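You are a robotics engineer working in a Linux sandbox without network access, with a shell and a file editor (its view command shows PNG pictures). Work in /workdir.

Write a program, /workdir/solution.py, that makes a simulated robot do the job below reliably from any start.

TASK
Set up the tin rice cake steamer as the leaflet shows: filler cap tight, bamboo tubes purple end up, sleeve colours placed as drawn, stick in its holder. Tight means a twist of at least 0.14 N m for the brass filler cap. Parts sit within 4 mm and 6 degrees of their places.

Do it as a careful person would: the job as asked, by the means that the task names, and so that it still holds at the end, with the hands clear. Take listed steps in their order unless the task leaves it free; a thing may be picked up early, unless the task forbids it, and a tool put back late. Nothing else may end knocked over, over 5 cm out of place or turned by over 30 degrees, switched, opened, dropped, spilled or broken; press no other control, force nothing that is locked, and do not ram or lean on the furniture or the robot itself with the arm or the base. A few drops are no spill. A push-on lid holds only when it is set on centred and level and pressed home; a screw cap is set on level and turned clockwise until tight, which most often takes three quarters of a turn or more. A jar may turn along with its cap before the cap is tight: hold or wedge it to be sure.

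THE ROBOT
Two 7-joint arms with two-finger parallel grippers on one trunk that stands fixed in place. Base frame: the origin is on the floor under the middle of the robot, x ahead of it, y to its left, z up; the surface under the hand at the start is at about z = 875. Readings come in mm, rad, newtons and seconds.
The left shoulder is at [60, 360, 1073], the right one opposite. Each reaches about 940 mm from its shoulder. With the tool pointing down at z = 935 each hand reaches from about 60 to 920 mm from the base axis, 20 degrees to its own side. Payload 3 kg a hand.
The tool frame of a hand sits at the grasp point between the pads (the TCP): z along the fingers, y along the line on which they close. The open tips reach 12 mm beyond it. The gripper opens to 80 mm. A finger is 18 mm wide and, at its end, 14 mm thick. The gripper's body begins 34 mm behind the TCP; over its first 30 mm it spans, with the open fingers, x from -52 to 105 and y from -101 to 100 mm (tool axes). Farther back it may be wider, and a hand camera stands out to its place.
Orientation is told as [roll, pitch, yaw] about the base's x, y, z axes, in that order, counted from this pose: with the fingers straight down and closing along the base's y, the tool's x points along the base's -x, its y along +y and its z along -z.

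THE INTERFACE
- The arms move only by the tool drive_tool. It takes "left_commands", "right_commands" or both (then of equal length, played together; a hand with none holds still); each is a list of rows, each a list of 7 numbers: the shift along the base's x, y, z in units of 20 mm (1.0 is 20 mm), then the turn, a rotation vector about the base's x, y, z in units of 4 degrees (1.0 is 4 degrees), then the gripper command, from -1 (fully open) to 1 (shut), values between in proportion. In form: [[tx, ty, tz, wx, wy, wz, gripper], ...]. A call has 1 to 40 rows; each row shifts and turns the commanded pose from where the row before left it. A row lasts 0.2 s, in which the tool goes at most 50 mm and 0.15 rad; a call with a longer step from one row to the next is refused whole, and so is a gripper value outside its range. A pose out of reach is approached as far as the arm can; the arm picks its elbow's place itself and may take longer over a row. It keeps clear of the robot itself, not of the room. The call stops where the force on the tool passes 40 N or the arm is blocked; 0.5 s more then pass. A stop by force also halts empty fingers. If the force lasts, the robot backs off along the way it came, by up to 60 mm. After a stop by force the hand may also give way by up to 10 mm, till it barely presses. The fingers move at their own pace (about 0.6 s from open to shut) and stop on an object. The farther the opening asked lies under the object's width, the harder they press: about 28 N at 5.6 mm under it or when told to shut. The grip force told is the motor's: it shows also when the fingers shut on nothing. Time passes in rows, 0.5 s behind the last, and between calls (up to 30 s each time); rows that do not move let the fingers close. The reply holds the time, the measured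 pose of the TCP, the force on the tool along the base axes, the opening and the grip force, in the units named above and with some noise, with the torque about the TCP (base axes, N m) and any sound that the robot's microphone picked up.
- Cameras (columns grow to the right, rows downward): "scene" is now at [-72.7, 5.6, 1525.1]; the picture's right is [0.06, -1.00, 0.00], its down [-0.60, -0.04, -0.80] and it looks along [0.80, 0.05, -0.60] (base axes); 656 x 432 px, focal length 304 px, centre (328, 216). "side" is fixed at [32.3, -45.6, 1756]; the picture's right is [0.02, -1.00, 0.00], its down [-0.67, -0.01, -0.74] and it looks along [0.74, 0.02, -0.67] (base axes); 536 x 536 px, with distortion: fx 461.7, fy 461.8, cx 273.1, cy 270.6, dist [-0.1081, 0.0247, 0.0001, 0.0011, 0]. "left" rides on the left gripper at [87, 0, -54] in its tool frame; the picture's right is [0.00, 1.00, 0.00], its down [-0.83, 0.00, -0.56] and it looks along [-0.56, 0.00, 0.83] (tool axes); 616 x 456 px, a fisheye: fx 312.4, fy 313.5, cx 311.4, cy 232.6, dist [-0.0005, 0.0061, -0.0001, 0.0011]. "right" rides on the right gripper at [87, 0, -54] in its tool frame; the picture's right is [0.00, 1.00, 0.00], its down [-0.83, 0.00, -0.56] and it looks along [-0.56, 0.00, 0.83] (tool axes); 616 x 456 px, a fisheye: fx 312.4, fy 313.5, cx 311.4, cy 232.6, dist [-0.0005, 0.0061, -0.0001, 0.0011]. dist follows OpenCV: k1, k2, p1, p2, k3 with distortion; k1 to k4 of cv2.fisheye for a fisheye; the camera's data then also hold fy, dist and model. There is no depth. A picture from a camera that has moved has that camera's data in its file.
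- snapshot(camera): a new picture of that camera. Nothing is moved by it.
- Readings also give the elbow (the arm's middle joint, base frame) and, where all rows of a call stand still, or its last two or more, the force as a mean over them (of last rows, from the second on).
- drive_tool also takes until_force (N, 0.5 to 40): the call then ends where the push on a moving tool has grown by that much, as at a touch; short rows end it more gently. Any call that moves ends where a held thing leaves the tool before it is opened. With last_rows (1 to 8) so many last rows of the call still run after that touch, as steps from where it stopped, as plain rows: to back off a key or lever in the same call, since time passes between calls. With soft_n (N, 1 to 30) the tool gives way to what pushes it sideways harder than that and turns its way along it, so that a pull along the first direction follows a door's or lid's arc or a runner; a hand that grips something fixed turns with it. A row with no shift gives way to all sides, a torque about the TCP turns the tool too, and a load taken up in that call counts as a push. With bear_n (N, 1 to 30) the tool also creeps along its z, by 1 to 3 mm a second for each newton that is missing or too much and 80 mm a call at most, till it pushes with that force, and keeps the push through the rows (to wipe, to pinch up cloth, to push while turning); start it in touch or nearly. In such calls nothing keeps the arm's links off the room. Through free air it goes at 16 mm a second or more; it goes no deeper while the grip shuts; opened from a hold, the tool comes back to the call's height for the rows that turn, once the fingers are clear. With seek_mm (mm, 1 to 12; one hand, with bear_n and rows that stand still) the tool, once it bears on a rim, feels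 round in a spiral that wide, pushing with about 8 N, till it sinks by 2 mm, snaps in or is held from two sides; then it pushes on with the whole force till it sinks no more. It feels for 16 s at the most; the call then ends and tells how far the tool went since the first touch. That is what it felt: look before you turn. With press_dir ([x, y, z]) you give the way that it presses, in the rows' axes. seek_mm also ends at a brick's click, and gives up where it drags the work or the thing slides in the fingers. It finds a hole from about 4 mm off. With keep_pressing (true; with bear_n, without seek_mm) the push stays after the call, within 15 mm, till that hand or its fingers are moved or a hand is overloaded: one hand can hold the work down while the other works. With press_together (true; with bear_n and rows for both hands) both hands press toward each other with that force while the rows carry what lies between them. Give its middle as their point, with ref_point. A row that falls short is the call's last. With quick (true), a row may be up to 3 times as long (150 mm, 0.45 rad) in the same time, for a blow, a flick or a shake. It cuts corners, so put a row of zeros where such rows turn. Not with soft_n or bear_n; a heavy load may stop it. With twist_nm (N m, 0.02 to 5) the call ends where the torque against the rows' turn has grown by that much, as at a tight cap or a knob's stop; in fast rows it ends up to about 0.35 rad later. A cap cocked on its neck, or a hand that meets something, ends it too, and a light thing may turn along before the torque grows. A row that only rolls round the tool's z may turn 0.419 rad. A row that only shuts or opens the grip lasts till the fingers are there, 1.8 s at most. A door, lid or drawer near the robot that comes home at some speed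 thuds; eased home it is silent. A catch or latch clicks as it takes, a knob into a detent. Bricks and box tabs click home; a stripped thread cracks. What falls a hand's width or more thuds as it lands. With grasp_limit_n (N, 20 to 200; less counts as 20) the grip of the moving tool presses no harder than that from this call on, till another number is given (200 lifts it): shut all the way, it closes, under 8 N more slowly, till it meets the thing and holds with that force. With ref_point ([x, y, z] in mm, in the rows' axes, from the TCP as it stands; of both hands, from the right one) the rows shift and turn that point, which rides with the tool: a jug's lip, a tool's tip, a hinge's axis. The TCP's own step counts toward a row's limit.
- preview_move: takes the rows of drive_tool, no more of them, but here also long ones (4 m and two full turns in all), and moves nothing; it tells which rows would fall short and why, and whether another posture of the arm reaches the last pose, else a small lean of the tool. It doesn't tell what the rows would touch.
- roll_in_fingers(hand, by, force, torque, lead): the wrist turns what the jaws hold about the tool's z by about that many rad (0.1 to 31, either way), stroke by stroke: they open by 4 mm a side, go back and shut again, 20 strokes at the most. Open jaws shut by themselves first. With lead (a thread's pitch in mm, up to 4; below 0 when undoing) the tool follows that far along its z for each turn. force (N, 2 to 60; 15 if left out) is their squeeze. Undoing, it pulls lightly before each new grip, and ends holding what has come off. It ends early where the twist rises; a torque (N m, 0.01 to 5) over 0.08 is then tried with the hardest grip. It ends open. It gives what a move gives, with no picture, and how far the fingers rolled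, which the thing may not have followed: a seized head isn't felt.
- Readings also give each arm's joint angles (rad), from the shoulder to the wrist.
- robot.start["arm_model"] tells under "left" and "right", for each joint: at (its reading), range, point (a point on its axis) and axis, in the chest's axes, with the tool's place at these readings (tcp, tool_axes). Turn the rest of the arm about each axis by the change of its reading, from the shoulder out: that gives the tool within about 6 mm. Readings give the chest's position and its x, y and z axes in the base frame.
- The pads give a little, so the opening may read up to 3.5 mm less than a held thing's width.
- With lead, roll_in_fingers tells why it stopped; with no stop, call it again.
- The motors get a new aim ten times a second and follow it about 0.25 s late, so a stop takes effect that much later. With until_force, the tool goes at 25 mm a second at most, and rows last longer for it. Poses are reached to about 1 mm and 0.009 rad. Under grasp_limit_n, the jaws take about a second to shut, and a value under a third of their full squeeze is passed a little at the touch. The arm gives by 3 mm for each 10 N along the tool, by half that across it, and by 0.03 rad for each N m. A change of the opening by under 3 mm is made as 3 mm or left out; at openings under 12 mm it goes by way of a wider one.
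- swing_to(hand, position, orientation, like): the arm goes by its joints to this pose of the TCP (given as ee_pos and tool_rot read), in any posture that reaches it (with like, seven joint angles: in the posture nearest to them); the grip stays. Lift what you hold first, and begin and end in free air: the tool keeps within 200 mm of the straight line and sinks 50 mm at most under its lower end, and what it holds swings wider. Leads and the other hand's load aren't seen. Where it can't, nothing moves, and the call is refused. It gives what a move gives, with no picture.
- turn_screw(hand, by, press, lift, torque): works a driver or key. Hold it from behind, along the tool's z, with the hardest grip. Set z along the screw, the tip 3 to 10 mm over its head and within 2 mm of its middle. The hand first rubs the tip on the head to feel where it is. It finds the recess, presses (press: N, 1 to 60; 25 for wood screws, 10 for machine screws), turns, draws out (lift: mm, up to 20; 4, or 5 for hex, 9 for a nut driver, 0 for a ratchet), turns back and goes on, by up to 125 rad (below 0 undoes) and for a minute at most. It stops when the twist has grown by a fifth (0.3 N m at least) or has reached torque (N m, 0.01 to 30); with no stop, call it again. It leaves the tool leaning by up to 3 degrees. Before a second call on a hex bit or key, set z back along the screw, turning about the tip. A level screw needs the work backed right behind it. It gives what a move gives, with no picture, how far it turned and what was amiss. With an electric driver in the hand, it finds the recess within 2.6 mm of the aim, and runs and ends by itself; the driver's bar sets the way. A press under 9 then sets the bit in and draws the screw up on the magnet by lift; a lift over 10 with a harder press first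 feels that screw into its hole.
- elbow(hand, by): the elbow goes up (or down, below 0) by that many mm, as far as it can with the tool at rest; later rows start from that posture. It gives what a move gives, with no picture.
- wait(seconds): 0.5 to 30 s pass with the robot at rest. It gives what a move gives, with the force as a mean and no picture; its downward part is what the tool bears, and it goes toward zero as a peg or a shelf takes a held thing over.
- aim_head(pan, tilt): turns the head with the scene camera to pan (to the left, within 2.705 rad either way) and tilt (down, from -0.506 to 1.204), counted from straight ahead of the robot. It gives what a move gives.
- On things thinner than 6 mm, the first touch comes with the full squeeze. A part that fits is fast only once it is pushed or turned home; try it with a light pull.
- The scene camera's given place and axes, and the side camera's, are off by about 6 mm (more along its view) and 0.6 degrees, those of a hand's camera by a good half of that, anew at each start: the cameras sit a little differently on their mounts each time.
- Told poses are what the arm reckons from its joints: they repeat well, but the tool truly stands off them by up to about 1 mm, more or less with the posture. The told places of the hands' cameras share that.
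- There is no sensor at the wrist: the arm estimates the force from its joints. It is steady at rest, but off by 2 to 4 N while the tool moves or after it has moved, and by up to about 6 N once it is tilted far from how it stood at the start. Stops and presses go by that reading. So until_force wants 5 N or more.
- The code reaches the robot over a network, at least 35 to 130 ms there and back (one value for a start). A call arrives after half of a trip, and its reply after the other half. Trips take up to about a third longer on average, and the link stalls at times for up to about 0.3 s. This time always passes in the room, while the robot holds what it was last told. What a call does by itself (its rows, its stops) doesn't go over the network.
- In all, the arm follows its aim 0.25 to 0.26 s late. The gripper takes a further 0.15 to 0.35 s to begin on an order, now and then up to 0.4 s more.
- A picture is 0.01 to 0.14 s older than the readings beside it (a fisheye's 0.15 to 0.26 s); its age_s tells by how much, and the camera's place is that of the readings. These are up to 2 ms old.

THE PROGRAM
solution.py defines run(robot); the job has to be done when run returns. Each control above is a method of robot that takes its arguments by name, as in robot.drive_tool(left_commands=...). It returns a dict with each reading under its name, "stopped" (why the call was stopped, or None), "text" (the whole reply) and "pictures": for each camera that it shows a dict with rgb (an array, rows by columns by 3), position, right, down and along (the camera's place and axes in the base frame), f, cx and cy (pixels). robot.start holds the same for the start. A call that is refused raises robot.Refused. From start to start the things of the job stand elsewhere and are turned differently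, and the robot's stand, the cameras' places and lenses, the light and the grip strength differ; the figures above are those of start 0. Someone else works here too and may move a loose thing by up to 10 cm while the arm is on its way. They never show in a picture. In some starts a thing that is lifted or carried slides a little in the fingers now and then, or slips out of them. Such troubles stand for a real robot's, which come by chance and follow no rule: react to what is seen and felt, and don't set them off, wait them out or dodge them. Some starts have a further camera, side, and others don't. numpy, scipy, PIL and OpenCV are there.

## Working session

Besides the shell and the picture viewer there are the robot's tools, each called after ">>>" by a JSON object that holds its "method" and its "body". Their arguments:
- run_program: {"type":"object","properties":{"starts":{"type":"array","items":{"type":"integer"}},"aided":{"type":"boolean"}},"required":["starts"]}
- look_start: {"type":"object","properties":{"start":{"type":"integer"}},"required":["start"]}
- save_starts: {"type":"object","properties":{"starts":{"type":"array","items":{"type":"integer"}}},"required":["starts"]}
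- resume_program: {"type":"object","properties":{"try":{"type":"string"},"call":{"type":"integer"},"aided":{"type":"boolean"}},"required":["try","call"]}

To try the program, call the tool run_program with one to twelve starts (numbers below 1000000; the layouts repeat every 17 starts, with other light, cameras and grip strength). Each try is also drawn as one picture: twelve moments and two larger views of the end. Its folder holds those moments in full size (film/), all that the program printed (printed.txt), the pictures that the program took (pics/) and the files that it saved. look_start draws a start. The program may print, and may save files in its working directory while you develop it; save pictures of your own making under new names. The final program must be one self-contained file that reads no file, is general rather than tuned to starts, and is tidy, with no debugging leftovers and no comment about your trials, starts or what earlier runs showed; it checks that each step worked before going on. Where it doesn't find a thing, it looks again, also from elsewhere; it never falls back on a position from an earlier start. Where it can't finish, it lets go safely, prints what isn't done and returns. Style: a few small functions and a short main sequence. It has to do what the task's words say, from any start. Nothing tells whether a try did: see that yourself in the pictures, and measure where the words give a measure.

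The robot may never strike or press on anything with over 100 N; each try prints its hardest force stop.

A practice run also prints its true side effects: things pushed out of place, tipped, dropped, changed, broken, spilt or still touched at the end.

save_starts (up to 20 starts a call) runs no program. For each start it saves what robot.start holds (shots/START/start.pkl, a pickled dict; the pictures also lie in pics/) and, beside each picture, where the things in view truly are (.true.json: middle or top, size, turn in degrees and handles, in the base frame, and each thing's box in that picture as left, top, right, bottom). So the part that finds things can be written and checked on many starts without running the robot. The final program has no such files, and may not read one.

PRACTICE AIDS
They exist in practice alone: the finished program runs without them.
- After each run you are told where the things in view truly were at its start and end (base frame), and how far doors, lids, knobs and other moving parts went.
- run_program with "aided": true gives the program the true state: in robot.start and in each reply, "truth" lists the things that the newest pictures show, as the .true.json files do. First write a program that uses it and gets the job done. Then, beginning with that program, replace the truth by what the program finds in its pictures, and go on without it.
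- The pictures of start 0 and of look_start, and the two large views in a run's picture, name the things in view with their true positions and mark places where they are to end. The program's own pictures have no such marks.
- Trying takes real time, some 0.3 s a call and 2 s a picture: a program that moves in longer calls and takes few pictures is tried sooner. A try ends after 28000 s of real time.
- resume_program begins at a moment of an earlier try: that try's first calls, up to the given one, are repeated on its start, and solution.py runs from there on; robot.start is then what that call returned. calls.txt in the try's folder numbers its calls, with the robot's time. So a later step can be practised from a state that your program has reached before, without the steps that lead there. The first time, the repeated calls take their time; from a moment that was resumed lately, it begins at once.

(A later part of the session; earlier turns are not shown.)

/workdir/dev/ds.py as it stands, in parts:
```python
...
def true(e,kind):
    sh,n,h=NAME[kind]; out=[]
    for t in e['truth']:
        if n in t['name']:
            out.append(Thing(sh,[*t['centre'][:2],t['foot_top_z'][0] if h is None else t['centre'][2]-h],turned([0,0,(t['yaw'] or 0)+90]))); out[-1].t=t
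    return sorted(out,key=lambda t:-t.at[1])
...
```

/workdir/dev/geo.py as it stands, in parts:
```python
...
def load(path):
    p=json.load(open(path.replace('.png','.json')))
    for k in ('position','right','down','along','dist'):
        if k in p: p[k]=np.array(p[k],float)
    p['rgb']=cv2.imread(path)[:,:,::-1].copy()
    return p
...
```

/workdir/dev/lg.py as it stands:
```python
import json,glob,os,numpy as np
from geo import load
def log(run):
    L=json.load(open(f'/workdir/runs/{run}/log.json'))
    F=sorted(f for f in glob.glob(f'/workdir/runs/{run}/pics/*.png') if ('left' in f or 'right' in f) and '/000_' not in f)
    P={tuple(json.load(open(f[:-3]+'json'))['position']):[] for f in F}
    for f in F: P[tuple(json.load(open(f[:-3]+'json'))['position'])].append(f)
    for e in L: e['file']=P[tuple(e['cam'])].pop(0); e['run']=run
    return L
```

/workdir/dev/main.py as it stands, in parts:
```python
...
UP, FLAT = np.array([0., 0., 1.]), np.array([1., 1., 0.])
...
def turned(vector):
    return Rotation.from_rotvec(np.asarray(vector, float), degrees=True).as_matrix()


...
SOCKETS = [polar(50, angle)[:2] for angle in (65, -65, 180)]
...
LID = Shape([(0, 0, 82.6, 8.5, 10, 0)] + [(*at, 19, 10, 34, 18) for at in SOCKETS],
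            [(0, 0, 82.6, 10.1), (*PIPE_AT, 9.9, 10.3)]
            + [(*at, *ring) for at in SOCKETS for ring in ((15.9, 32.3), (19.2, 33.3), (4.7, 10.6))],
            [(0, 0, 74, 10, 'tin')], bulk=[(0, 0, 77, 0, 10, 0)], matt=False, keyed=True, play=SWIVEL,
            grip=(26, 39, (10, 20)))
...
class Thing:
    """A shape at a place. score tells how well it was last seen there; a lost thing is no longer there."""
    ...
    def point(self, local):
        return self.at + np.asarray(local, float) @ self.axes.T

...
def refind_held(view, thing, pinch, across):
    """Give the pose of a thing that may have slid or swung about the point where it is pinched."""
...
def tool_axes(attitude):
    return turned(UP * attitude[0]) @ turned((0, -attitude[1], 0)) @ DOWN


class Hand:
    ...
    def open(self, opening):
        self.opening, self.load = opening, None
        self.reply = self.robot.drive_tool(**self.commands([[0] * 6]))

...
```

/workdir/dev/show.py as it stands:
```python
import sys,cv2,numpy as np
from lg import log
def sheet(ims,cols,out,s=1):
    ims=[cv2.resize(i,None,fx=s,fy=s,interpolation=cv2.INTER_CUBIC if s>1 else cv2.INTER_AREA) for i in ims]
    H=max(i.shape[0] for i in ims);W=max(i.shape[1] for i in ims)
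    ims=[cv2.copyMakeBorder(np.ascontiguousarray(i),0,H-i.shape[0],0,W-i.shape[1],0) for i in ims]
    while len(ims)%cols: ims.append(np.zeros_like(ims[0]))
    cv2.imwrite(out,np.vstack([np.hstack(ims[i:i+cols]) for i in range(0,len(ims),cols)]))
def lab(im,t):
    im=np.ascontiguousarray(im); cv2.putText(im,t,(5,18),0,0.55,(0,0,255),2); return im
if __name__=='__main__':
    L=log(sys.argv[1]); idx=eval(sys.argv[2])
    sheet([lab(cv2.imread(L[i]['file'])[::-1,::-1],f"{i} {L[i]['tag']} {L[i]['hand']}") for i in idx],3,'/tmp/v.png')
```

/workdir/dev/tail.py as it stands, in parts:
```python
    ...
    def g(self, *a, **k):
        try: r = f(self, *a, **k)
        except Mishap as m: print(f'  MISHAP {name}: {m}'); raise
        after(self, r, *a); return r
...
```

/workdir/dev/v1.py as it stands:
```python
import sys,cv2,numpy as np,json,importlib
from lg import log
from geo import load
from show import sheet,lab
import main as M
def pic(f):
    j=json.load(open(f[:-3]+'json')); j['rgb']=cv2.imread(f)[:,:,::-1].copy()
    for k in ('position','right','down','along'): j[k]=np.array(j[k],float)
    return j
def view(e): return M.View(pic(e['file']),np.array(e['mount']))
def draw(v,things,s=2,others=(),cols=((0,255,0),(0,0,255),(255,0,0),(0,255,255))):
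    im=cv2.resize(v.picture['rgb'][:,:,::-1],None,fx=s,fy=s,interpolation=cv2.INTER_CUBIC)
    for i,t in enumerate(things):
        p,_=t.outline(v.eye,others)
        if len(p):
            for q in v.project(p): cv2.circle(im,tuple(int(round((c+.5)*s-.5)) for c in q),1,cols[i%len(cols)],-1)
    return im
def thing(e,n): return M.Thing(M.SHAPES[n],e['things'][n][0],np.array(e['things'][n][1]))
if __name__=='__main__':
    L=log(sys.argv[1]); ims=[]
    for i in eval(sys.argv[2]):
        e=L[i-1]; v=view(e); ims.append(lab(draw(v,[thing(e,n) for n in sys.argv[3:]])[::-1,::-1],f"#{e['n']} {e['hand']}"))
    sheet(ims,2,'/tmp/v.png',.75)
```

>>> {"method": "run_program", "body": {"starts": [14,20,46,33], "aided": true}}

```text
start 14: the program ran to its end; ended at 143 s after 85 calls; force stops 0; side effects: none; picture: runs/036_start14/film.png
truly, at the start (base frame, mm): tin steamer boiler middle [761.0, 153.0, 935.0], turned -89.0 degrees; tin nozzle lid middle [732.0, -107.0, 898.0], turned -57.0 degrees; bamboo tube middle [781.0, -260.0, 956.0], turned -92.0 degrees; cloth grip sleeve middle [677.0, -292.0, 916.0], turned -92.0 degrees; bamboo tube middle [779.0, -316.0, 956.0], turned -92.0 degrees; cloth grip sleeve middle [675.0, -356.0, 916.0], turned -92.0 degrees; bamboo tube middle [777.0, -372.0, 956.0], turned -92.0 degrees; cloth grip sleeve middle [679.0, -229.0, 916.0], turned -92.0 degrees; push stick middle [773.0, -418.0, 969.0], turned -92.0 degrees; brass filler cap middle [676.0, -410.0, 897.0], turned -92.0 degrees; steamer parts tray middle [727.0, -225.0, 892.0], turned -92.0 degrees
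truly, at the end (base frame, mm): tin steamer boiler middle [761.0, 153.0, 935.0], turned -89.0 degrees; tin nozzle lid middle [761.0, 153.0, 990.0], turned -89.0 degrees; bamboo tube middle [781.0, -260.0, 956.0], turned -92.0 degrees; cloth grip sleeve middle [677.0, -292.0, 916.0], turned -92.0 degrees; bamboo tube middle [779.0, -316.0, 956.0], turned -92.0 degrees; cloth grip sleeve middle [675.0, -356.0, 916.0], turned -92.0 degrees; bamboo tube middle [777.0, -372.0, 956.0], turned -92.0 degrees; cloth grip sleeve middle [679.0, -229.0, 916.0], turned -92.0 degrees; push stick middle [775.0, -418.0, 968.0], turned -92.0 degrees; brass filler cap middle [676.0, -410.0, 897.0], turned -92.0 degrees; ice block middle [911.0, 88.0, 896.0], turned -180.0 degrees; melamine bowl middle [935.0, 225.0, 903.0], turned -180.0 degrees; ice tub middle [935.0, 65.0, 890.0], turned -180.0 degrees; ice block middle [935.0, 40.0, 896.0], turned -180.0 degrees; ice block middle [959.0, 88.0, 896.0], turned -180.0 degrees; saucer middle [935.0, 385.0, 884.0], turned -180.0 degrees
truly, parts that move: bowl cabinet left drawer slides from 0 (shut) to 328 (open) mm: 0 at the start, 0 to 0 on the way, 0 at the end; bowl cabinet right drawer slides from 0 (shut) to 328 (open) mm: 0 at the start, 0 to 0 on the way, 0 at the end
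[] SystemError: stop

start 20: the program ran to its end; ended at 142 s after 86 calls; force stops 0; side effects: none; picture: runs/036_start20/film.png
truly, at the start (base frame, mm): tin steamer boiler middle [738.0, 192.0, 935.0], turned -85.0 degrees; tin nozzle lid middle [740.0, -62.0, 898.0], turned -55.0 degrees; bamboo tube middle [795.0, -213.0, 956.0], turned -90.0 degrees; cloth grip sleeve middle [692.0, -249.0, 916.0], turned -90.0 degrees; bamboo tube middle [795.0, -269.0, 956.0], turned -90.0 degrees; cloth grip sleeve middle [692.0, -313.0, 916.0], turned -90.0 degrees; bamboo tube middle [795.0, -325.0, 956.0], turned -90.0 degrees; cloth grip sleeve middle [692.0, -185.0, 916.0], turned -90.0 degrees; push stick middle [793.0, -371.0, 969.0], turned -90.0 degrees; brass filler cap middle [695.0, -367.0, 897.0], turned -90.0 degrees; steamer parts tray middle [740.0, -180.0, 892.0], turned -90.0 degrees
truly, at the end (base frame, mm): tin steamer boiler middle [739.0, 192.0, 935.0], turned -85.0 degrees; tin nozzle lid middle [739.0, 191.0, 990.0], turned -85.0 degrees; bamboo tube middle [795.0, -213.0, 956.0], turned -90.0 degrees; cloth grip sleeve middle [692.0, -249.0, 916.0], turned -90.0 degrees; bamboo tube middle [795.0, -269.0, 956.0], turned -90.0 degrees; cloth grip sleeve middle [692.0, -313.0, 916.0], turned -90.0 degrees; bamboo tube middle [795.0, -325.0, 956.0], turned -90.0 degrees; cloth grip sleeve middle [692.0, -185.0, 916.0], turned -90.0 degrees; push stick middle [795.0, -371.0, 968.0], turned -90.0 degrees; brass filler cap middle [695.0, -367.0, 897.0], turned -90.0 degrees; ice block middle [911.0, 138.0, 896.0], turned -180.0 degrees; melamine bowl middle [935.0, 275.0, 903.0], turned -180.0 degrees; ice block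 middle [935.0, 90.0, 896.0], turned -180.0 degrees; ice tub middle [935.0, 115.0, 890.0], turned -180.0 degrees; ice block middle [959.0, 138.0, 896.0], turned -180.0 degrees; saucer middle [935.0, 435.0, 884.0], turned -180.0 degrees
truly, parts that move: bowl cabinet left drawer slides from 0 (shut) to 328 (open) mm: 0 at the start, 0 to 0 on the way, 0 at the end; mould plunger slides from 0 (shut) to 12 (open) mm: -0 at the start, -0 to -0 on the way, -0 at the end; baking cabinet right drawer slides from 0 (shut) to 328 (open) mm: 0 at the start, 0 to 0 on the way, 0 at the end; bowl cabinet right drawer slides from 0 (shut) to 328 (open) mm: 0 at the start, 0 to 0 on the way, 0 at the end
[] SystemError: stop

start 46: the program ran to its end; ended at 143 s after 85 calls; force stops 0; side effects: none; picture: runs/036_start46/film.png
truly, at the start (base frame, mm): tin steamer boiler middle [665.0, 245.0, 935.0], turned -90.0 degrees; tin nozzle lid middle [690.0, -12.0, 898.0], turned -55.0 degrees; bamboo tube middle [745.0, -163.0, 956.0], turned -90.0 degrees; cloth grip sleeve middle [642.0, -199.0, 916.0], turned -90.0 degrees; bamboo tube middle [745.0, -219.0, 956.0], turned -90.0 degrees; cloth grip sleeve middle [642.0, -263.0, 916.0], turned -90.0 degrees; bamboo tube middle [745.0, -275.0, 956.0], turned -90.0 degrees; cloth grip sleeve middle [642.0, -135.0, 916.0], turned -90.0 degrees; push stick middle [743.0, -321.0, 969.0], turned -90.0 degrees; brass filler cap middle [645.0, -317.0, 897.0], turned -90.0 degrees; steamer parts tray middle [690.0, -130.0, 892.0], turned -90.0 degrees; calamansi middle [849.0, -457.0, 889.0], turned -101.0 degrees; calamansi middle [851.0, -499.0, 888.0], turned 180.0 degrees; drinking glass middle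 [860.0, -185.0, 918.0], turned -180.0 degrees; calamansi middle [892.0, -457.0, 888.0], turned -59.0 degrees; calamansi middle [888.0, -500.0, 888.0], turned -140.0 degrees
truly, at the end (base frame, mm): tin steamer boiler middle [665.0, 245.0, 935.0], turned -90.0 degrees; tin nozzle lid middle [665.0, 245.0, 990.0], turned -90.0 degrees; bamboo tube middle [745.0, -163.0, 956.0], turned -90.0 degrees; cloth grip sleeve middle [642.0, -199.0, 916.0], turned -90.0 degrees; bamboo tube middle [745.0, -219.0, 956.0], turned -90.0 degrees; cloth grip sleeve middle [642.0, -263.0, 916.0], turned -90.0 degrees; bamboo tube middle [745.0, -275.0, 956.0], turned -90.0 degrees; cloth grip sleeve middle [642.0, -135.0, 916.0], turned -90.0 degrees; push stick middle [745.0, -321.0, 968.0], turned -90.0 degrees; brass filler cap middle [645.0, -317.0, 897.0], turned -90.0 degrees; ice block middle [861.0, 188.0, 896.0], turned -180.0 degrees; melamine bowl middle [885.0, 325.0, 903.0], turned -180.0 degrees; ice tub middle [885.0, 165.0, 890.0], turned -180.0 degrees; ice block middle [885.0, 140.0, 896.0], turned -180.0 degrees; ice block middle [909.0, 188.0, 896.0], turned -180.0 degrees; saucer middle [885.0, 485.0, 884.0], turned -180.0 degrees
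truly, parts that move: bowl cabinet left drawer slides from 0 (shut) to 328 (open) mm: 0 at the start, 0 to 0 on the way, 0 at the end; mould plunger slides from 0 (shut) to 12 (open) mm: -0 at the start, -0 to -0 on the way, -0 at the end; bowl cabinet right drawer slides from 0 (shut) to 328 (open) mm: 0 at the start, 0 to 0 on the way, 0 at the end
[] SystemError: stop

start 33: the program ran to its end; ended at 143 s after 86 calls; force stops 0; side effects: none; picture: runs/036_start33/film.png
truly, at the start (base frame, mm): tin steamer boiler middle [703.0, 236.0, 935.0], turned -87.0 degrees; tin nozzle lid middle [690.0, -12.0, 898.0], turned -55.0 degrees; bamboo tube middle [745.0, -163.0, 956.0], turned -90.0 degrees; cloth grip sleeve middle [642.0, -199.0, 916.0], turned -90.0 degrees; bamboo tube middle [745.0, -219.0, 956.0], turned -90.0 degrees; cloth grip sleeve middle [642.0, -263.0, 916.0], turned -90.0 degrees; bamboo tube middle [745.0, -275.0, 956.0], turned -90.0 degrees; cloth grip sleeve middle [642.0, -135.0, 916.0], turned -90.0 degrees; push stick middle [743.0, -321.0, 969.0], turned -90.0 degrees; brass filler cap middle [645.0, -317.0, 897.0], turned -90.0 degrees; steamer parts tray middle [690.0, -130.0, 892.0], turned -90.0 degrees
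truly, at the end (base frame, mm): tin steamer boiler middle [703.0, 236.0, 935.0], turned -87.0 degrees; tin nozzle lid middle [703.0, 235.0, 990.0], turned -87.0 degrees; bamboo tube middle [745.0, -163.0, 956.0], turned -90.0 degrees; cloth grip sleeve middle [642.0, -199.0, 916.0], turned -90.0 degrees; bamboo tube middle [745.0, -219.0, 956.0], turned -90.0 degrees; cloth grip sleeve middle [642.0, -263.0, 916.0], turned -90.0 degrees; bamboo tube middle [745.0, -275.0, 956.0], turned -90.0 degrees; cloth grip sleeve middle [642.0, -135.0, 916.0], turned -90.0 degrees; push stick middle [745.0, -321.0, 968.0], turned -90.0 degrees; brass filler cap middle [645.0, -317.0, 897.0], turned -90.0 degrees; ice block middle [861.0, 188.0, 896.0], turned -180.0 degrees; melamine bowl middle [885.0, 325.0, 903.0], turned -180.0 degrees; ice block middle [885.0, 140.0, 896.0], turned -180.0 degrees; ice tub middle [885.0, 165.0, 890.0], turned -180.0 degrees; ice block middle [909.0, 188.0, 896.0], turned -180.0 degrees; garlic clove middle [890.0, -10.0, 882.0], turned -90.0 degrees
truly, parts that move: bowl cabinet left drawer slides from 0 (shut) to 328 (open) mm: 0 at the start, 0 to 0 on the way, 0 at the end; bowl cabinet right drawer slides from 0 (shut) to 328 (open) mm: 0 at the start, 0 to 0 on the way, 0 at the end
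[] SystemError: stop
```

```bash
cd /workdir; for d in runs/036_*; do echo == $d; sed -n '/^POSE/,$p' $d/out.txt | grep -v "^  File\|^    \|Traceback" | awk '/^POSE/{printf "\n%s", $0; n=0} /LOAD/{printf "\n   %s\n   ", substr($0,1,120)} /SEE boiler/{n++; if(n==1) printf "%s | ", substr($0,index($0,"r8")+3,4) substr($0,index($0,"ERR"),45); else printf "%s ", $6} /SHORT|STOP|arm/{printf "\n%s", substr($0,1,130)}'; echo; done
```

```text
== runs/036_start14

POSE 36 190 0 [ 715.1  -37.3 1035. ] stretch 679
      LOAD lid #19 left 0.57 tcp in thing [  0.4 -49.2  26. ] tilt 0.4 w 38.9 ERR [ 0.3  1.1 -0.2] tt 0 dyaw 0.1
   0.00   SEE boiler #19 left r8 0.00 LOW by install | 0.00 0.00 0.00 0.00 
POSE 36 87 50 [ 763.9   66.4 1035. ] stretch 680
      LOAD lid #20 left 0.58 tcp in thing [  0.5 -48.8  26.1] tilt 0.1 w 38.9 ERR [-0.3  1.8 -0.2] tt 0 dyaw 0.1
   0.71ERR [ 0.1  1.2 -0.1] tt 0 dyaw -0.5 0.0s | 0.04 0.00 0.04 0.01 
POSE 36 87 70 [ 784.3   66.6 1035.1] stretch 698
      LOAD lid #21 left 0.58 tcp in thing [  0.3 -49.1  26.1] tilt 0.3 w 38.9 ERR [0.3 0.9 0.7] tt 0 dyaw 0.1
   0.74ERR [ 0.2  0.7 -0.1] tt 0 dyaw -0.3 0.0s | 0.04 0.00 0.08 0.01 
POSE 36 60 60 [ 773.5   93.6 1035.2] stretch 680
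      LOAD lid #22 left 0.59 tcp in thing [  1.  -48.4  26.7] tilt 0.4 w 38.9 ERR [-0.1  1.5  0.5] tt 1 dyaw 0.1
   0.28ERR [-5.9  8.4 -0.1] tt 0 dyaw -0.8 0.0s | 0.01 0.00 0.01 0.03 
POSE 36 115 60 [ 775.2   37.9 1035.7] stretch 700
      LOAD lid #23 left 0.58 tcp in thing [  0.7 -48.7  26.1] tilt 0.2 w 38.9 ERR [-0.2  1.5  0.4] tt 0 dyaw 0.1
   0.00   SEE boiler #23 left r8 0.00 LOW by install | 0.00 0.00 0.00 0.00 
POSE 36 60 90 [ 804.    93.8 1035.2] stretch 709
      LOAD lid #24 left 0.56 tcp in thing [  0.7 -48.2  26.1] tilt 0.1 w 38.9 ERR [ 0.1  1.5 -0. ] tt 0 dyaw 0.1
   0.73ERR [-0.2  1.1 -0.2] tt 0 dyaw 0.1 0.0s | 0.01 0.00 0.02 0.02 
POSE 70 87 60 [ 774.9   66.2 1069.1] stretch 699
      LOAD lid #25 left 0.55 tcp in thing [  0.3 -48.8  26.2] tilt 0.2 w 38.9 ERR [-0.3  1.4 -0.3] tt 0 dyaw 0.1
   0.56ERR [ 0.3  0.9 -0.2] tt 0 dyaw -0.5 0.0s | 0.02 0.00 0.21 -0.01 
POSE 70 60 70 [ 783.8   93.8 1069.2] stretch 699
      LOAD lid #26 left 0.58 tcp in thing [  0.2 -49.   26.9] tilt 0.2 w 38.9 ERR [-0.2  1.   0.1] tt 0 dyaw 0.1
   0.63ERR [-0.4  1.1 -0.1] tt 0 dyaw -0.0 0.0s | 0.02 0.00 0.02 0.01 
   SHORT left travel [ 715.1  -36.4 1035. ] to [ 716.   -37.4 1036. ] [-88.7  10.4] F [-0.2  1.5 -1.6] w 38.9  [0.063, 0.829, 0.73
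      LOAD lid #27 left 0.57 tcp in thing [ -0.5 -49.8  26. ] tilt 0.2 w 38.9 ERR [-0.2  1.2 -0.1] tt 0 dyaw 0.3
   
   STOP left insert [711.9 153.3 999.1] to [711.6 153.3 989.8] [-88.9  10.2] F [-0.5  0.4  1.6] w 38.9 stopped in row 15 (left han
== runs/036_start20

POSE 36 190 0 [ 706.    -2.9 1035.2] stretch 653
      LOAD lid #19 left 0.58 tcp in thing [  0.8 -50.4  25.8] tilt 0.3 w 38.9 ERR [0.1 0.1 0.5] tt 0 dyaw -0.2
   0.00   SEE boiler #19 left r8 0.00 LOW by install | 0.00 0.00 0.00 0.00 
POSE 36 87 50 [ 746.2  103.5 1034.6] stretch 650
      LOAD lid #20 left 0.61 tcp in thing [  1.  -49.5  25.7] tilt 0.3 w 38.9 ERR [-0.5 -0.3  1.1] tt 0 dyaw -0.2
   0.74ERR [-0.2  0.1 -0.2] tt 0 dyaw -1.0 0.0s | 0.02 0.00 0.05 0.02 
POSE 36 87 70 [ 766.9  105.1 1034.3] stretch 669
      LOAD lid #21 left 0.59 tcp in thing [ -0.4 -49.7  26.3] tilt 0.5 w 38.9 ERR [ 0.4 -1.   0.2] tt 0 dyaw -0.2
   0.68ERR [ 0.1 -0.8 -0.2] tt 0 dyaw -0.4 0.0s | 0.03 0.00 0.13 -0.01 
POSE 36 60 60 [ 754.3  132.5 1034.9] stretch 649
      LOAD lid #22 left 0.60 tcp in thing [  1.1 -49.8  26. ] tilt 0.3 w 38.9 ERR [-0.   0.8  1.2] tt 1 dyaw -0.2
   0.07ERR [-6.1  5.8 -0.2] tt 0 dyaw -1.0 0.0s | 0.01 0.00 0.02 0.03 
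POSE 36 115 60 [ 758.9   76.2 1034.6] stretch 670
      LOAD lid #23 left 0.56 tcp in thing [ -0.  -50.4  26.4] tilt 0.3 w 38.9 ERR [ 0.2 -0.5  0.4] tt 0 dyaw -0.2
   0.00   SEE boiler #23 left r8 0.00 LOW by install | 0.00 0.00 0.00 -0.01 
POSE 36 60 90 [ 783.6  134.6 1035.1] stretch 676
      LOAD lid #24 left 0.58 tcp in thing [  0.7 -49.6  25.8] tilt 0.4 w 38.9 ERR [0.  0.5 0.5] tt 0 dyaw -0.2
   0.70ERR [-0.   0.1 -0.2] tt 0 dyaw -0.8 0.0s | 0.02 0.00 0.02 0.01 
POSE 70 87 60 [ 756.8  104.6 1068.4] stretch 667
      LOAD lid #25 left 0.53 tcp in thing [  1.3 -50.2  25.4] tilt 0.5 w 38.9 ERR [-0.3  0.2  1.2] tt 1 dyaw -0.2
   0.00   SEE boiler #25 left r8 0.00 LOW by install | 0.03 0.00 0.14 0.00 
POSE 70 60 70 [ 764.   131.6 1068.1] stretch 666
      LOAD lid #26 left 0.55 tcp in thing [  1.5 -50.2  25.5] tilt 0.3 w 38.9 ERR [-0.1  1.3  0.9] tt 1 dyaw -0.2
   0.73ERR [-0.1 -0.3 -0.2] tt 0 dyaw -0.3 0.0s | 0.02 0.00 0.01 0.02 
      LOAD lid #27 left 0.56 tcp in thing [  0.4 -49.5  26.2] tilt 0.6 w 38.9 ERR [-0.5 -0.4  1.4] tt 1 dyaw -0.2
   
   STOP left insert [689.4 186.2 999.4] to [689.6 186.5 989.5] [-85.4  11.1] F [ 1.6 -0.4 -0.2] w 38.9 stopped in row 15 (left han
== runs/036_start33

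POSE 36 190 0 [ 663.9   42.6 1035.6] stretch 597
      LOAD lid #19 left 0.55 tcp in thing [  0.8 -49.4  26.4] tilt 0.2 w 38.8 ERR [0.2 0.7 1.1] tt 0 dyaw -0.3
   0.00   SEE boiler #19 left r8 0.00 LOW by install | 0.00 0.00 0.00 0.00 
POSE 36 87 50 [ 708.7  148.2 1035.6] stretch 604
      LOAD lid #20 left 0.52 tcp in thing [  2.2 -49.2  26.2] tilt 0.8 w 38.8 ERR [-0.3  1.8  1.6] tt 0 dyaw -0.3
   0.74ERR [-0.1  0.1  0.1] tt 0 dyaw -0.5 0.0s | 0.04 0.00 0.05 0.02 
POSE 36 87 70 [ 728.8  147.7 1035.2] stretch 622
      LOAD lid #21 left 0.51 tcp in thing [  2.5 -50.2  26.4] tilt 0.2 w 38.8 ERR [0.8 2.6 1.9] tt 1 dyaw 0.7
   0.69ERR [ 0.9 -0.2  0.2] tt 0 dyaw -0.4 0.0s | 0.04 0.00 0.20 0.01 
POSE 36 60 60 [ 716.5  173.9 1035.5] stretch 604
      LOAD lid #22 left 0.51 tcp in thing [  0.9 -50.   26.7] tilt 0.1 w 38.8 ERR [0.4 1.2 0.8] tt 1 dyaw 0.7
   0.11ERR [-1.   3.4  0.2] tt 0 dyaw -2.4 0.0s | 0.00 0.00 0.01 0.01 
POSE 36 115 60 [ 719.3  120.5 1035.8] stretch 620
      LOAD lid #23 left 0.50 tcp in thing [  1.3 -50.4  25.7] tilt 0.2 w 38.8 ERR [0.6 2.2 1.2] tt 1 dyaw 0.7
   0.00   SEE boiler #23 left r8 0.00 LOW by install | 0.00 0.00 0.00 0.00 
POSE 36 60 90 [ 746.3  176.5 1034.8] stretch 632
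      LOAD lid #24 left 0.51 tcp in thing [  0.6 -50.1  26. ] tilt 0.4 w 38.8 ERR [1.2 1.4 1.7] tt 1 dyaw -0.3
   0.73ERR [0.2 0.4 0.2] tt 0 dyaw -0.3 0.0s | 0.00 0.00 0.01 0.03 
POSE 70 87 60 [ 718.   148.7 1069.3] stretch 621
      LOAD lid #25 left 0.47 tcp in thing [  1.4 -50.2  26.3] tilt 0.1 w 38.8 ERR [1.1 1.5 1.9] tt 1 dyaw -0.3
   0.72ERR [ 0.7 -0.3  0.3] tt 0 dyaw -0.5 0.0s | 0.02 0.00 0.15 0.01 
POSE 70 60 70 [ 726.5  175.5 1069.6] stretch 623
      LOAD lid #26 left 0.48 tcp in thing [  0.1 -50.4  26.5] tilt 0.1 w 38.8 ERR [0.9 1.  1. ] tt 1 dyaw -0.3
   0.69ERR [ 0.2 -0.2  0.2] tt 0 dyaw 0.0 0.0s | 0.02 0.00 0.00 0.01 
      LOAD lid #27 left 0.51 tcp in thing [  0.8 -50.2  26.3] tilt 0.1 w 38.8 ERR [0.6 0.8 1.4] tt 1 dyaw -0.3
   
   STOP left insert [ 653.3  231.9 1000.8] to [653.7 232.6 990.5] [-87.3  10.9] F [-0.1 -0.2  1.1] w 38.8 stopped in row 15 (left 
== runs/036_start46

POSE 36 190 0 [ 616.6   54.9 1035.1] stretch 554
      LOAD lid #19 left 0.57 tcp in thing [  0.8 -49.9  25.9] tilt 0.2 w 38.9 ERR [0.5 2.1 1. ] tt 0 dyaw 0.5
   0.00   SEE boiler #19 left r8 0.00 LOW by install | 0.00 0.00 0.00 0.00 
POSE 36 87 50 [ 666.2  157.5 1035.1] stretch 564
      LOAD lid #20 left 0.60 tcp in thing [  1.  -50.1  25.5] tilt 0.2 w 38.9 ERR [0.3 1.9 0.4] tt 0 dyaw 0.5
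   0.77ERR [-0.7  0.3 -0.1] tt 0 dyaw 0.5 0.0s | 0.03 0.00 0.15 0.01 
POSE 36 87 70 [ 685.9  157.5 1034.6] stretch 582
      LOAD lid #21 left 0.58 tcp in thing [  1.  -49.9  26.4] tilt 0.2 w 38.9 ERR [-0.2  1.8  0. ] tt 0 dyaw 0.5
   0.72ERR [-1.   0.7 -0. ] tt 0 dyaw -0.1 0.0s | 0.01 0.00 0.12 0.01 
POSE 36 60 60 [ 675.9  184.4 1035.6] stretch 567
      LOAD lid #22 left 0.57 tcp in thing [  1.2 -49.6  25.9] tilt 0.2 w 38.9 ERR [-0.5  2.   0.4] tt 0 dyaw 0.5
   0.12ERR [-4.2  3.9 -0. ] tt 0 dyaw -0.6 0.0s | 0.02 0.00 0.02 0.02 
POSE 36 115 60 [ 676.7  129.3 1035.1] stretch 582
      LOAD lid #23 left 0.59 tcp in thing [  1.6 -49.9  25.8] tilt 0.2 w 38.9 ERR [0.5 2.2 0.1] tt 0 dyaw 0.5
   0.00   SEE boiler #23 left r8 0.00 LOW by install | 0.00 0.00 0.00 -0.00 
POSE 36 60 90 [ 705.9  184.1 1034.9] stretch 595
      LOAD lid #24 left 0.58 tcp in thing [  1.2 -49.9  25.7] tilt 0.3 w 38.9 ERR [-0.2  1.7  1. ] tt 0 dyaw 0.5
   0.74ERR [-0.6  0.9 -0. ] tt 0 dyaw 0.4 0.0s | 0.02 0.00 0.01 0.04 
POSE 70 87 60 [ 676.2  157.2 1068.9] stretch 584
      LOAD lid #25 left 0.58 tcp in thing [  1.  -49.9  26.2] tilt 0.2 w 38.9 ERR [0.  1.6 0.5] tt 0 dyaw 0.5
   0.74ERR [-0.5  0.9 -0. ] tt 0 dyaw -0.0 0.0s | 0.01 0.00 0.13 0.01 
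POSE 70 60 70 [ 685.9  184.5 1069.4] stretch 587
      LOAD lid #26 left 0.57 tcp in thing [  0.7 -49.9  25.5] tilt 0.2 w 38.9 ERR [-0.3  1.6  0.7] tt 0 dyaw 0.5
   0.73ERR [-0.7  0.7 -0.1] tt 0 dyaw 0.4 0.0s | 0.01 0.00 0.01 0.00 
      LOAD lid #27 left 0.56 tcp in thing [  0.8 -50.   25.1] tilt 0.2 w 38.9 ERR [-0.1  1.4  0.4] tt 0 dyaw 0.5
   
   STOP left insert [ 615.2  245.6 1000. ] to [615.4 244.2 989.2] [-89.4   9.9] F [ 0.6  0.2 -1. ] w 38.9 stopped in row 14 (left 
```

```bash
cd /workdir; dev/py - <<'E'
from v1 import *
L=log('036_start33')
ims=[]
for i in (19,20,21,23,25):
    e=L[i]; T=[t for t in e['truth'] if 'lid' in t['name']][0]
    ims.append(lab(draw(view(e),[thing(e,'boiler')],others=[thing(e,'lid')])[::-1,::-1],str(i+1)))
sheet(ims,3,'/tmp/v.png',.5)
E
```

```text
(no output)
```

View /tmp/v.png

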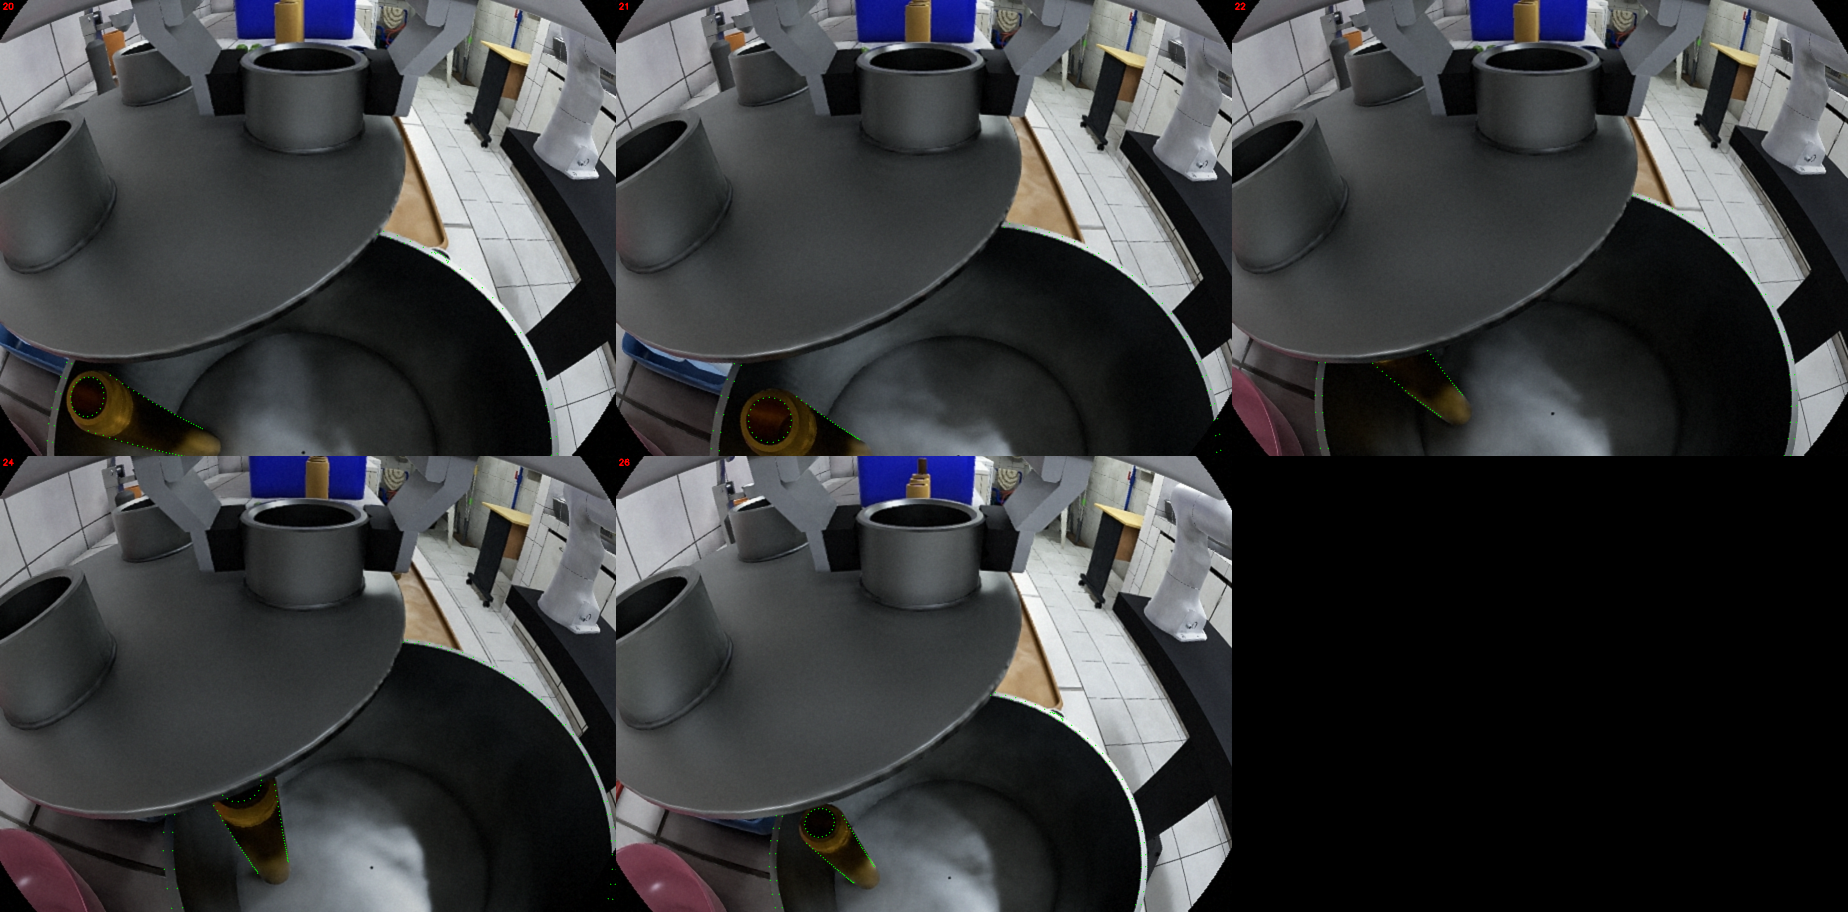

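```bash
cd /workdir; cat > dev/h10.py <<'E'
from v1 import *
from main import *
import glob
np.set_printoptions(precision=2,suppress=True)
D=[]
for d in sorted(glob.glob('runs/03[2456]_*')):
    L=log(d.split('/')[1]); n=0
    for e in L[:30]:
        T=[t for t in e['truth'] if 'nozzle' in t['name']]
        if T and e['hand']=='left' and e['caller'][-1] in ('insert','_insert','pick') and T[0]['centre'][2]>930 and T[0]['centre'][2]>990 or T and e['caller'][-1]=='pick' and 930<T[0]['centre'][2]<960:
            if np.hypot(*(np.array(e['tcp'])-T[0]['centre'])[:2])>56 or abs(e['tcp'][2]-T[0]['centre'][2]-9)>5: continue
            n+=1
            if n<=3: D.append((e,view(e),T[0]))
print(len(D))
base=list(LID.rings)
def run(title,rings,foot=()):
    E=[]
    for e,v,T in D:
        sh=replace(LID,rings=rings,foot=foot); th=Thing(sh,np.array(T['centre'])-17*UP,turned(UP*(T['yaw']+90)))
        if e['caller'][-1]!='pick': th.axes=np.array(e['things']['lid'][1])
        at,ax=refind_held(v,th,np.array(e['tcp']),tool_axes(e['att'])[:,1]); g=Thing(sh,at,ax)
        R=turned(UP*e['att'][0]); err=(g.point(17*UP)-T['centre'])@R
        E.append([*err,*(ax[:,2]@R)[:2]*57.3])
    E=np.array(E); print(f'{title:28s} mean',E.mean(0),'sd',E.std(0),flush=True)
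run('base',base)
run('+low edge',base+[(0,0,82.6,8.5)])
run('edge z9',[(0,0,82.6,9)]+base[1:])
run('edge r83.2',[(0,0,83.2,10.1)]+base[1:])
run('edge r83.6',[(0,0,83.6,10.1)]+base[1:])
run('no edge',base[1:])
run('+base rings',base+[(*at,20,10.5) for at in SOCKETS])
run('no edge +base rings',base[1:]+[(*at,20,10.5) for at in SOCKETS])
E
dev/py dev/h10.py
```

```text
66
base                         mean [-0.96  0.14  0.71  0.17  0.03] sd [0.74 0.53 0.5  0.31 0.26]
+low edge                    mean [-0.85  0.22  0.73  0.25  0.04] sd [0.83 0.56 0.47 0.32 0.25]
edge z9                      mean [-0.85  0.21  0.74  0.26  0.04] sd [0.98 0.56 0.52 0.34 0.28]
edge r83.2                   mean [-0.43  0.41  0.53  0.1   0.05] sd [0.87 0.55 0.5  0.32 0.25]
edge r83.6                   mean [-0.1   0.42  0.43  0.03  0.05] sd [0.94 0.54 0.51 0.29 0.26]
no edge                      mean [-1.04  0.09  0.79  0.2   0.08] sd [0.96 0.49 0.51 0.32 0.36]
+base rings                  mean [-0.92  0.16  0.63 -0.    0.08] sd [0.84 0.53 0.44 0.24 0.29]
no edge +base rings          mean [-0.88  0.1   0.68  0.02  0.16] sd [1.11 0.52 0.51 0.26 0.37]
```

```bash
cd /workdir; dev/py - <<'E'
import json
for s in (0,3):
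    T=json.load(open(f'shots/{s}/pics/000_scene.true.json')); T=T if isinstance(T,list) else T.get('things',T)
    for t in T:
        if any(w in t['name'] for w in ('boiler','nozzle')): print(t)
E
cat >> dev/h10.py <<'E'
E
sed -i '/^run(/d' dev/h10.py; cat >> dev/h10.py <<'E'
def rr(a=(15.9,32.3),b=(19.2,33.3),c=(4.7,10.6),edge=(82.6,10.1),R=50):
    return [(0,0,*edge),base[1]]+[(*at*R/50,*ring) for at in SOCKETS for ring in (a,b,c)]
run('base',rr())
run('rings +.6',rr((15.9,32.9),(19.2,33.9)))
run('rings +1',rr((15.9,33.3),(19.2,34.3)))
run('rings +1 edge 83',rr((15.9,33.3),(19.2,34.3),edge=(83,10.1)))
run('r +.3',rr((16.1,32.3),(19.5,33.3)))
run('r +.3 edge 83',rr((16.1,32.3),(19.5,33.3),edge=(83,10.1)))
run('r +.3 z+.6 edge 83',rr((16.1,32.9),(19.5,33.9),edge=(83,10.1)))
E
dev/py dev/h10.py; dev/py - <<'E'
from v1 import *
from main import *
L=log('036_start33'); e=L[19]; v=view(e); T=[t for t in e['truth'] if 'nozzle' in t['name']][0]
th=Thing(LID,np.array(T['centre'])-17*UP,np.array(e['things']['lid'][1]))
at,ax=refind_held(v,th,np.array(e['tcp']),tool_axes(e['att'])[:,1])
im=draw(v,[Thing(LID,at,ax),th],3)[::-1,::-1]
cv2.imwrite('/tmp/v.png',im[:1150,:1400])
E
```

```text
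{'name': 'tin steamer boiler', 'centre': [735.0, 253.0, 935.0], 'size': [224.0, 162.0, 120.0], 'yaw': -95.0, 'tilt': 0, 'foot_top_z': [875.0, 995.0], 'box': [236, 182, 303, 236]}
{'name': 'tin nozzle lid', 'centre': [743.0, -6.0, 898.0], 'size': [166.0, 166.0, 34.0], 'yaw': -53.0, 'tilt': 0, 'foot_top_z': [881.0, 915.0], 'box': [323, 204, 372, 236]}
{'name': 'tin steamer boiler', 'centre': [738.0, 192.0, 935.0], 'size': [224.0, 162.0, 120.0], 'yaw': -85.0, 'tilt': 0, 'foot_top_z': [875.0, 995.0], 'box': [231, 192, 295, 243]}
{'name': 'tin nozzle lid', 'centre': [740.0, -62.0, 898.0], 'size': [166.0, 166.0, 34.0], 'yaw': -55.0, 'tilt': 0, 'foot_top_z': [881.0, 915.0], 'box': [313, 208, 359, 239]}
66
base                         mean [-0.96  0.14  0.71  0.17  0.03] sd [0.74 0.53 0.5  0.31 0.26]
rings +.6                    mean [-0.94  0.18  0.37  0.29  0.01] sd [0.89 0.53 0.43 0.25 0.32]
rings +1                     mean [-1.02  0.11  0.09  0.35 -0.03] sd [0.87 0.57 0.46 0.27 0.37]
rings +1 edge 83             mean [-0.55  0.24 -0.06  0.3  -0.07] sd [0.93 0.58 0.49 0.26 0.38]
r +.3                        mean [-0.96  0.08  0.67  0.14  0.09] sd [0.86 0.59 0.49 0.25 0.3 ]
r +.3 edge 83                mean [-0.46  0.27  0.49  0.08  0.05] sd [0.77 0.53 0.47 0.24 0.26]
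r +.3 z+.6 edge 83           mean [-0.57  0.38  0.19  0.27 -0.04] sd [0.92 0.51 0.44 0.26 0.32]
```

View /tmp/v.png

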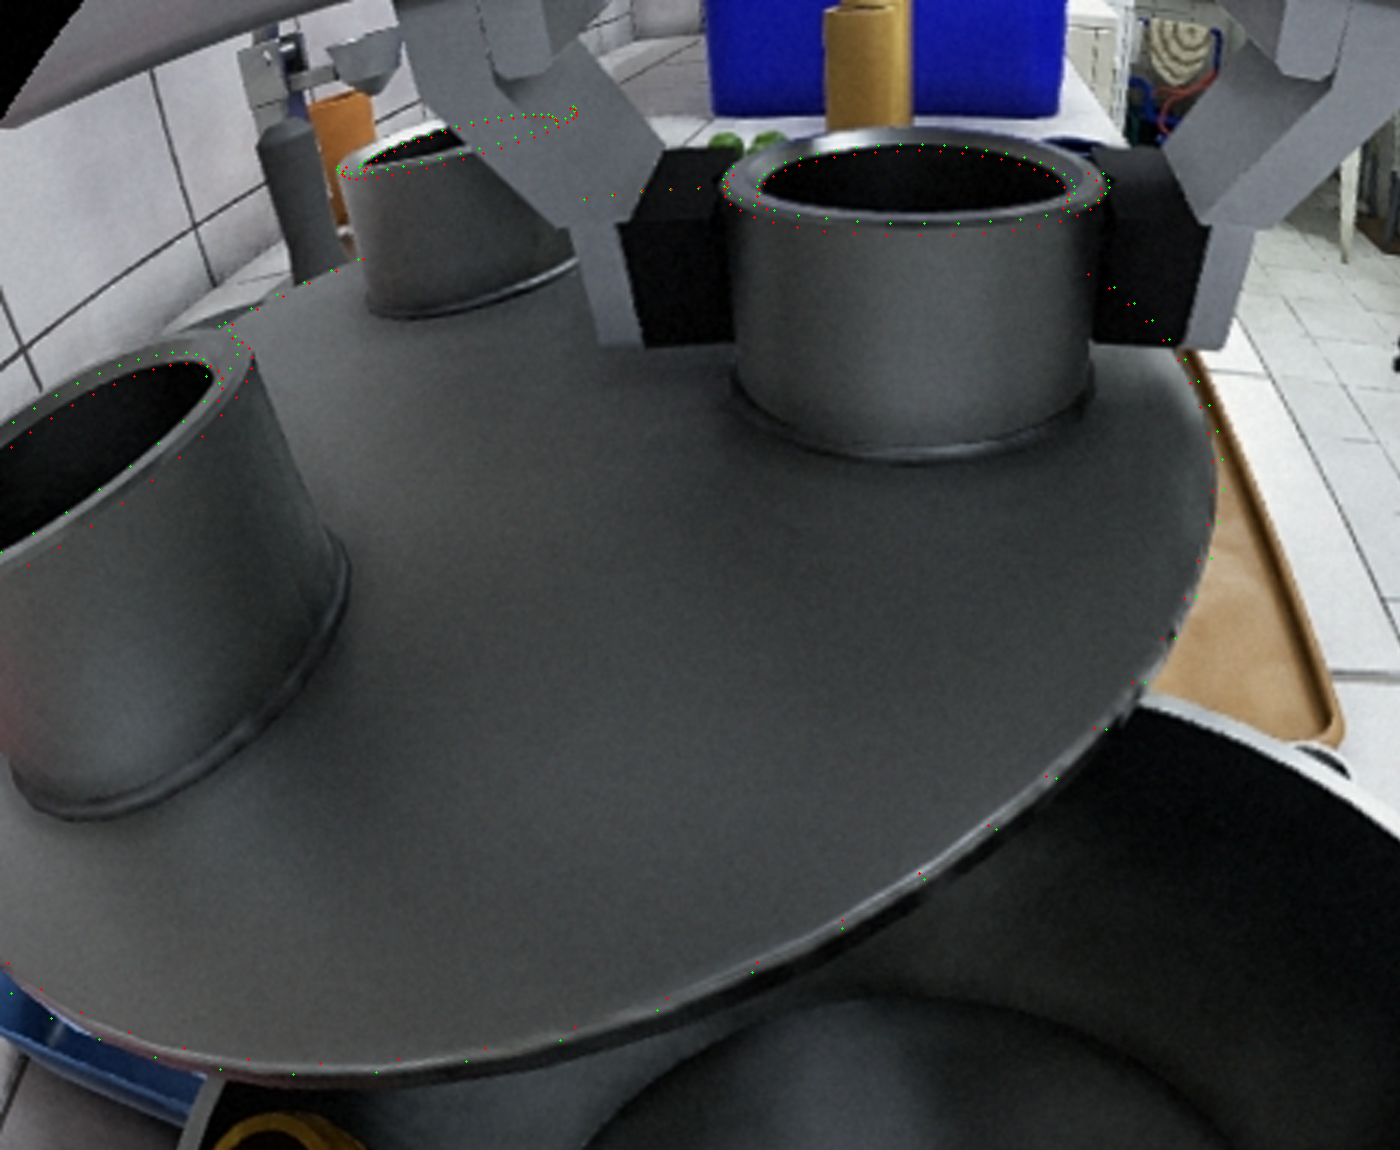

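```bash
cd /workdir; sed -i '/^run(/d' dev/h10.py; cat >> dev/h10.py <<'E'
run('foot 83.6',rr(),[(0,0,83.6,10.1)])
run('foot 83.3x2',rr(),[(0,0,83.3,10.1)]*2)
run('foot 83,9',rr(),[(0,0,83,9)])
run('foot 83.6+base',rr(),[(0,0,83.6,10.1)]+[(*at,20.2,10.5) for at in SOCKETS])
run('foot 83.4,9.5+base',rr(),[(0,0,83.4,9.5)]+[(*at,20.4,10.8) for at in SOCKETS])
E
dev/py dev/h10.py
```

```text
66
foot 83.6                    mean [-0.57  0.35  0.57  0.17  0.07] sd [0.87 0.54 0.5  0.32 0.26]
foot 83.3x2                  mean [-0.43  0.52  0.46  0.11  0.1 ] sd [0.73 0.59 0.49 0.28 0.27]
foot 83,9                    mean [-0.65  0.26  0.65  0.19  0.06] sd [0.83 0.56 0.48 0.3  0.26]
foot 83.6+base               mean [-0.5   0.4   0.49 -0.01  0.12] sd [0.9  0.52 0.46 0.26 0.3 ]
foot 83.4,9.5+base           mean [-0.57  0.3   0.51 -0.08  0.05] sd [0.87 0.55 0.44 0.24 0.29]
```

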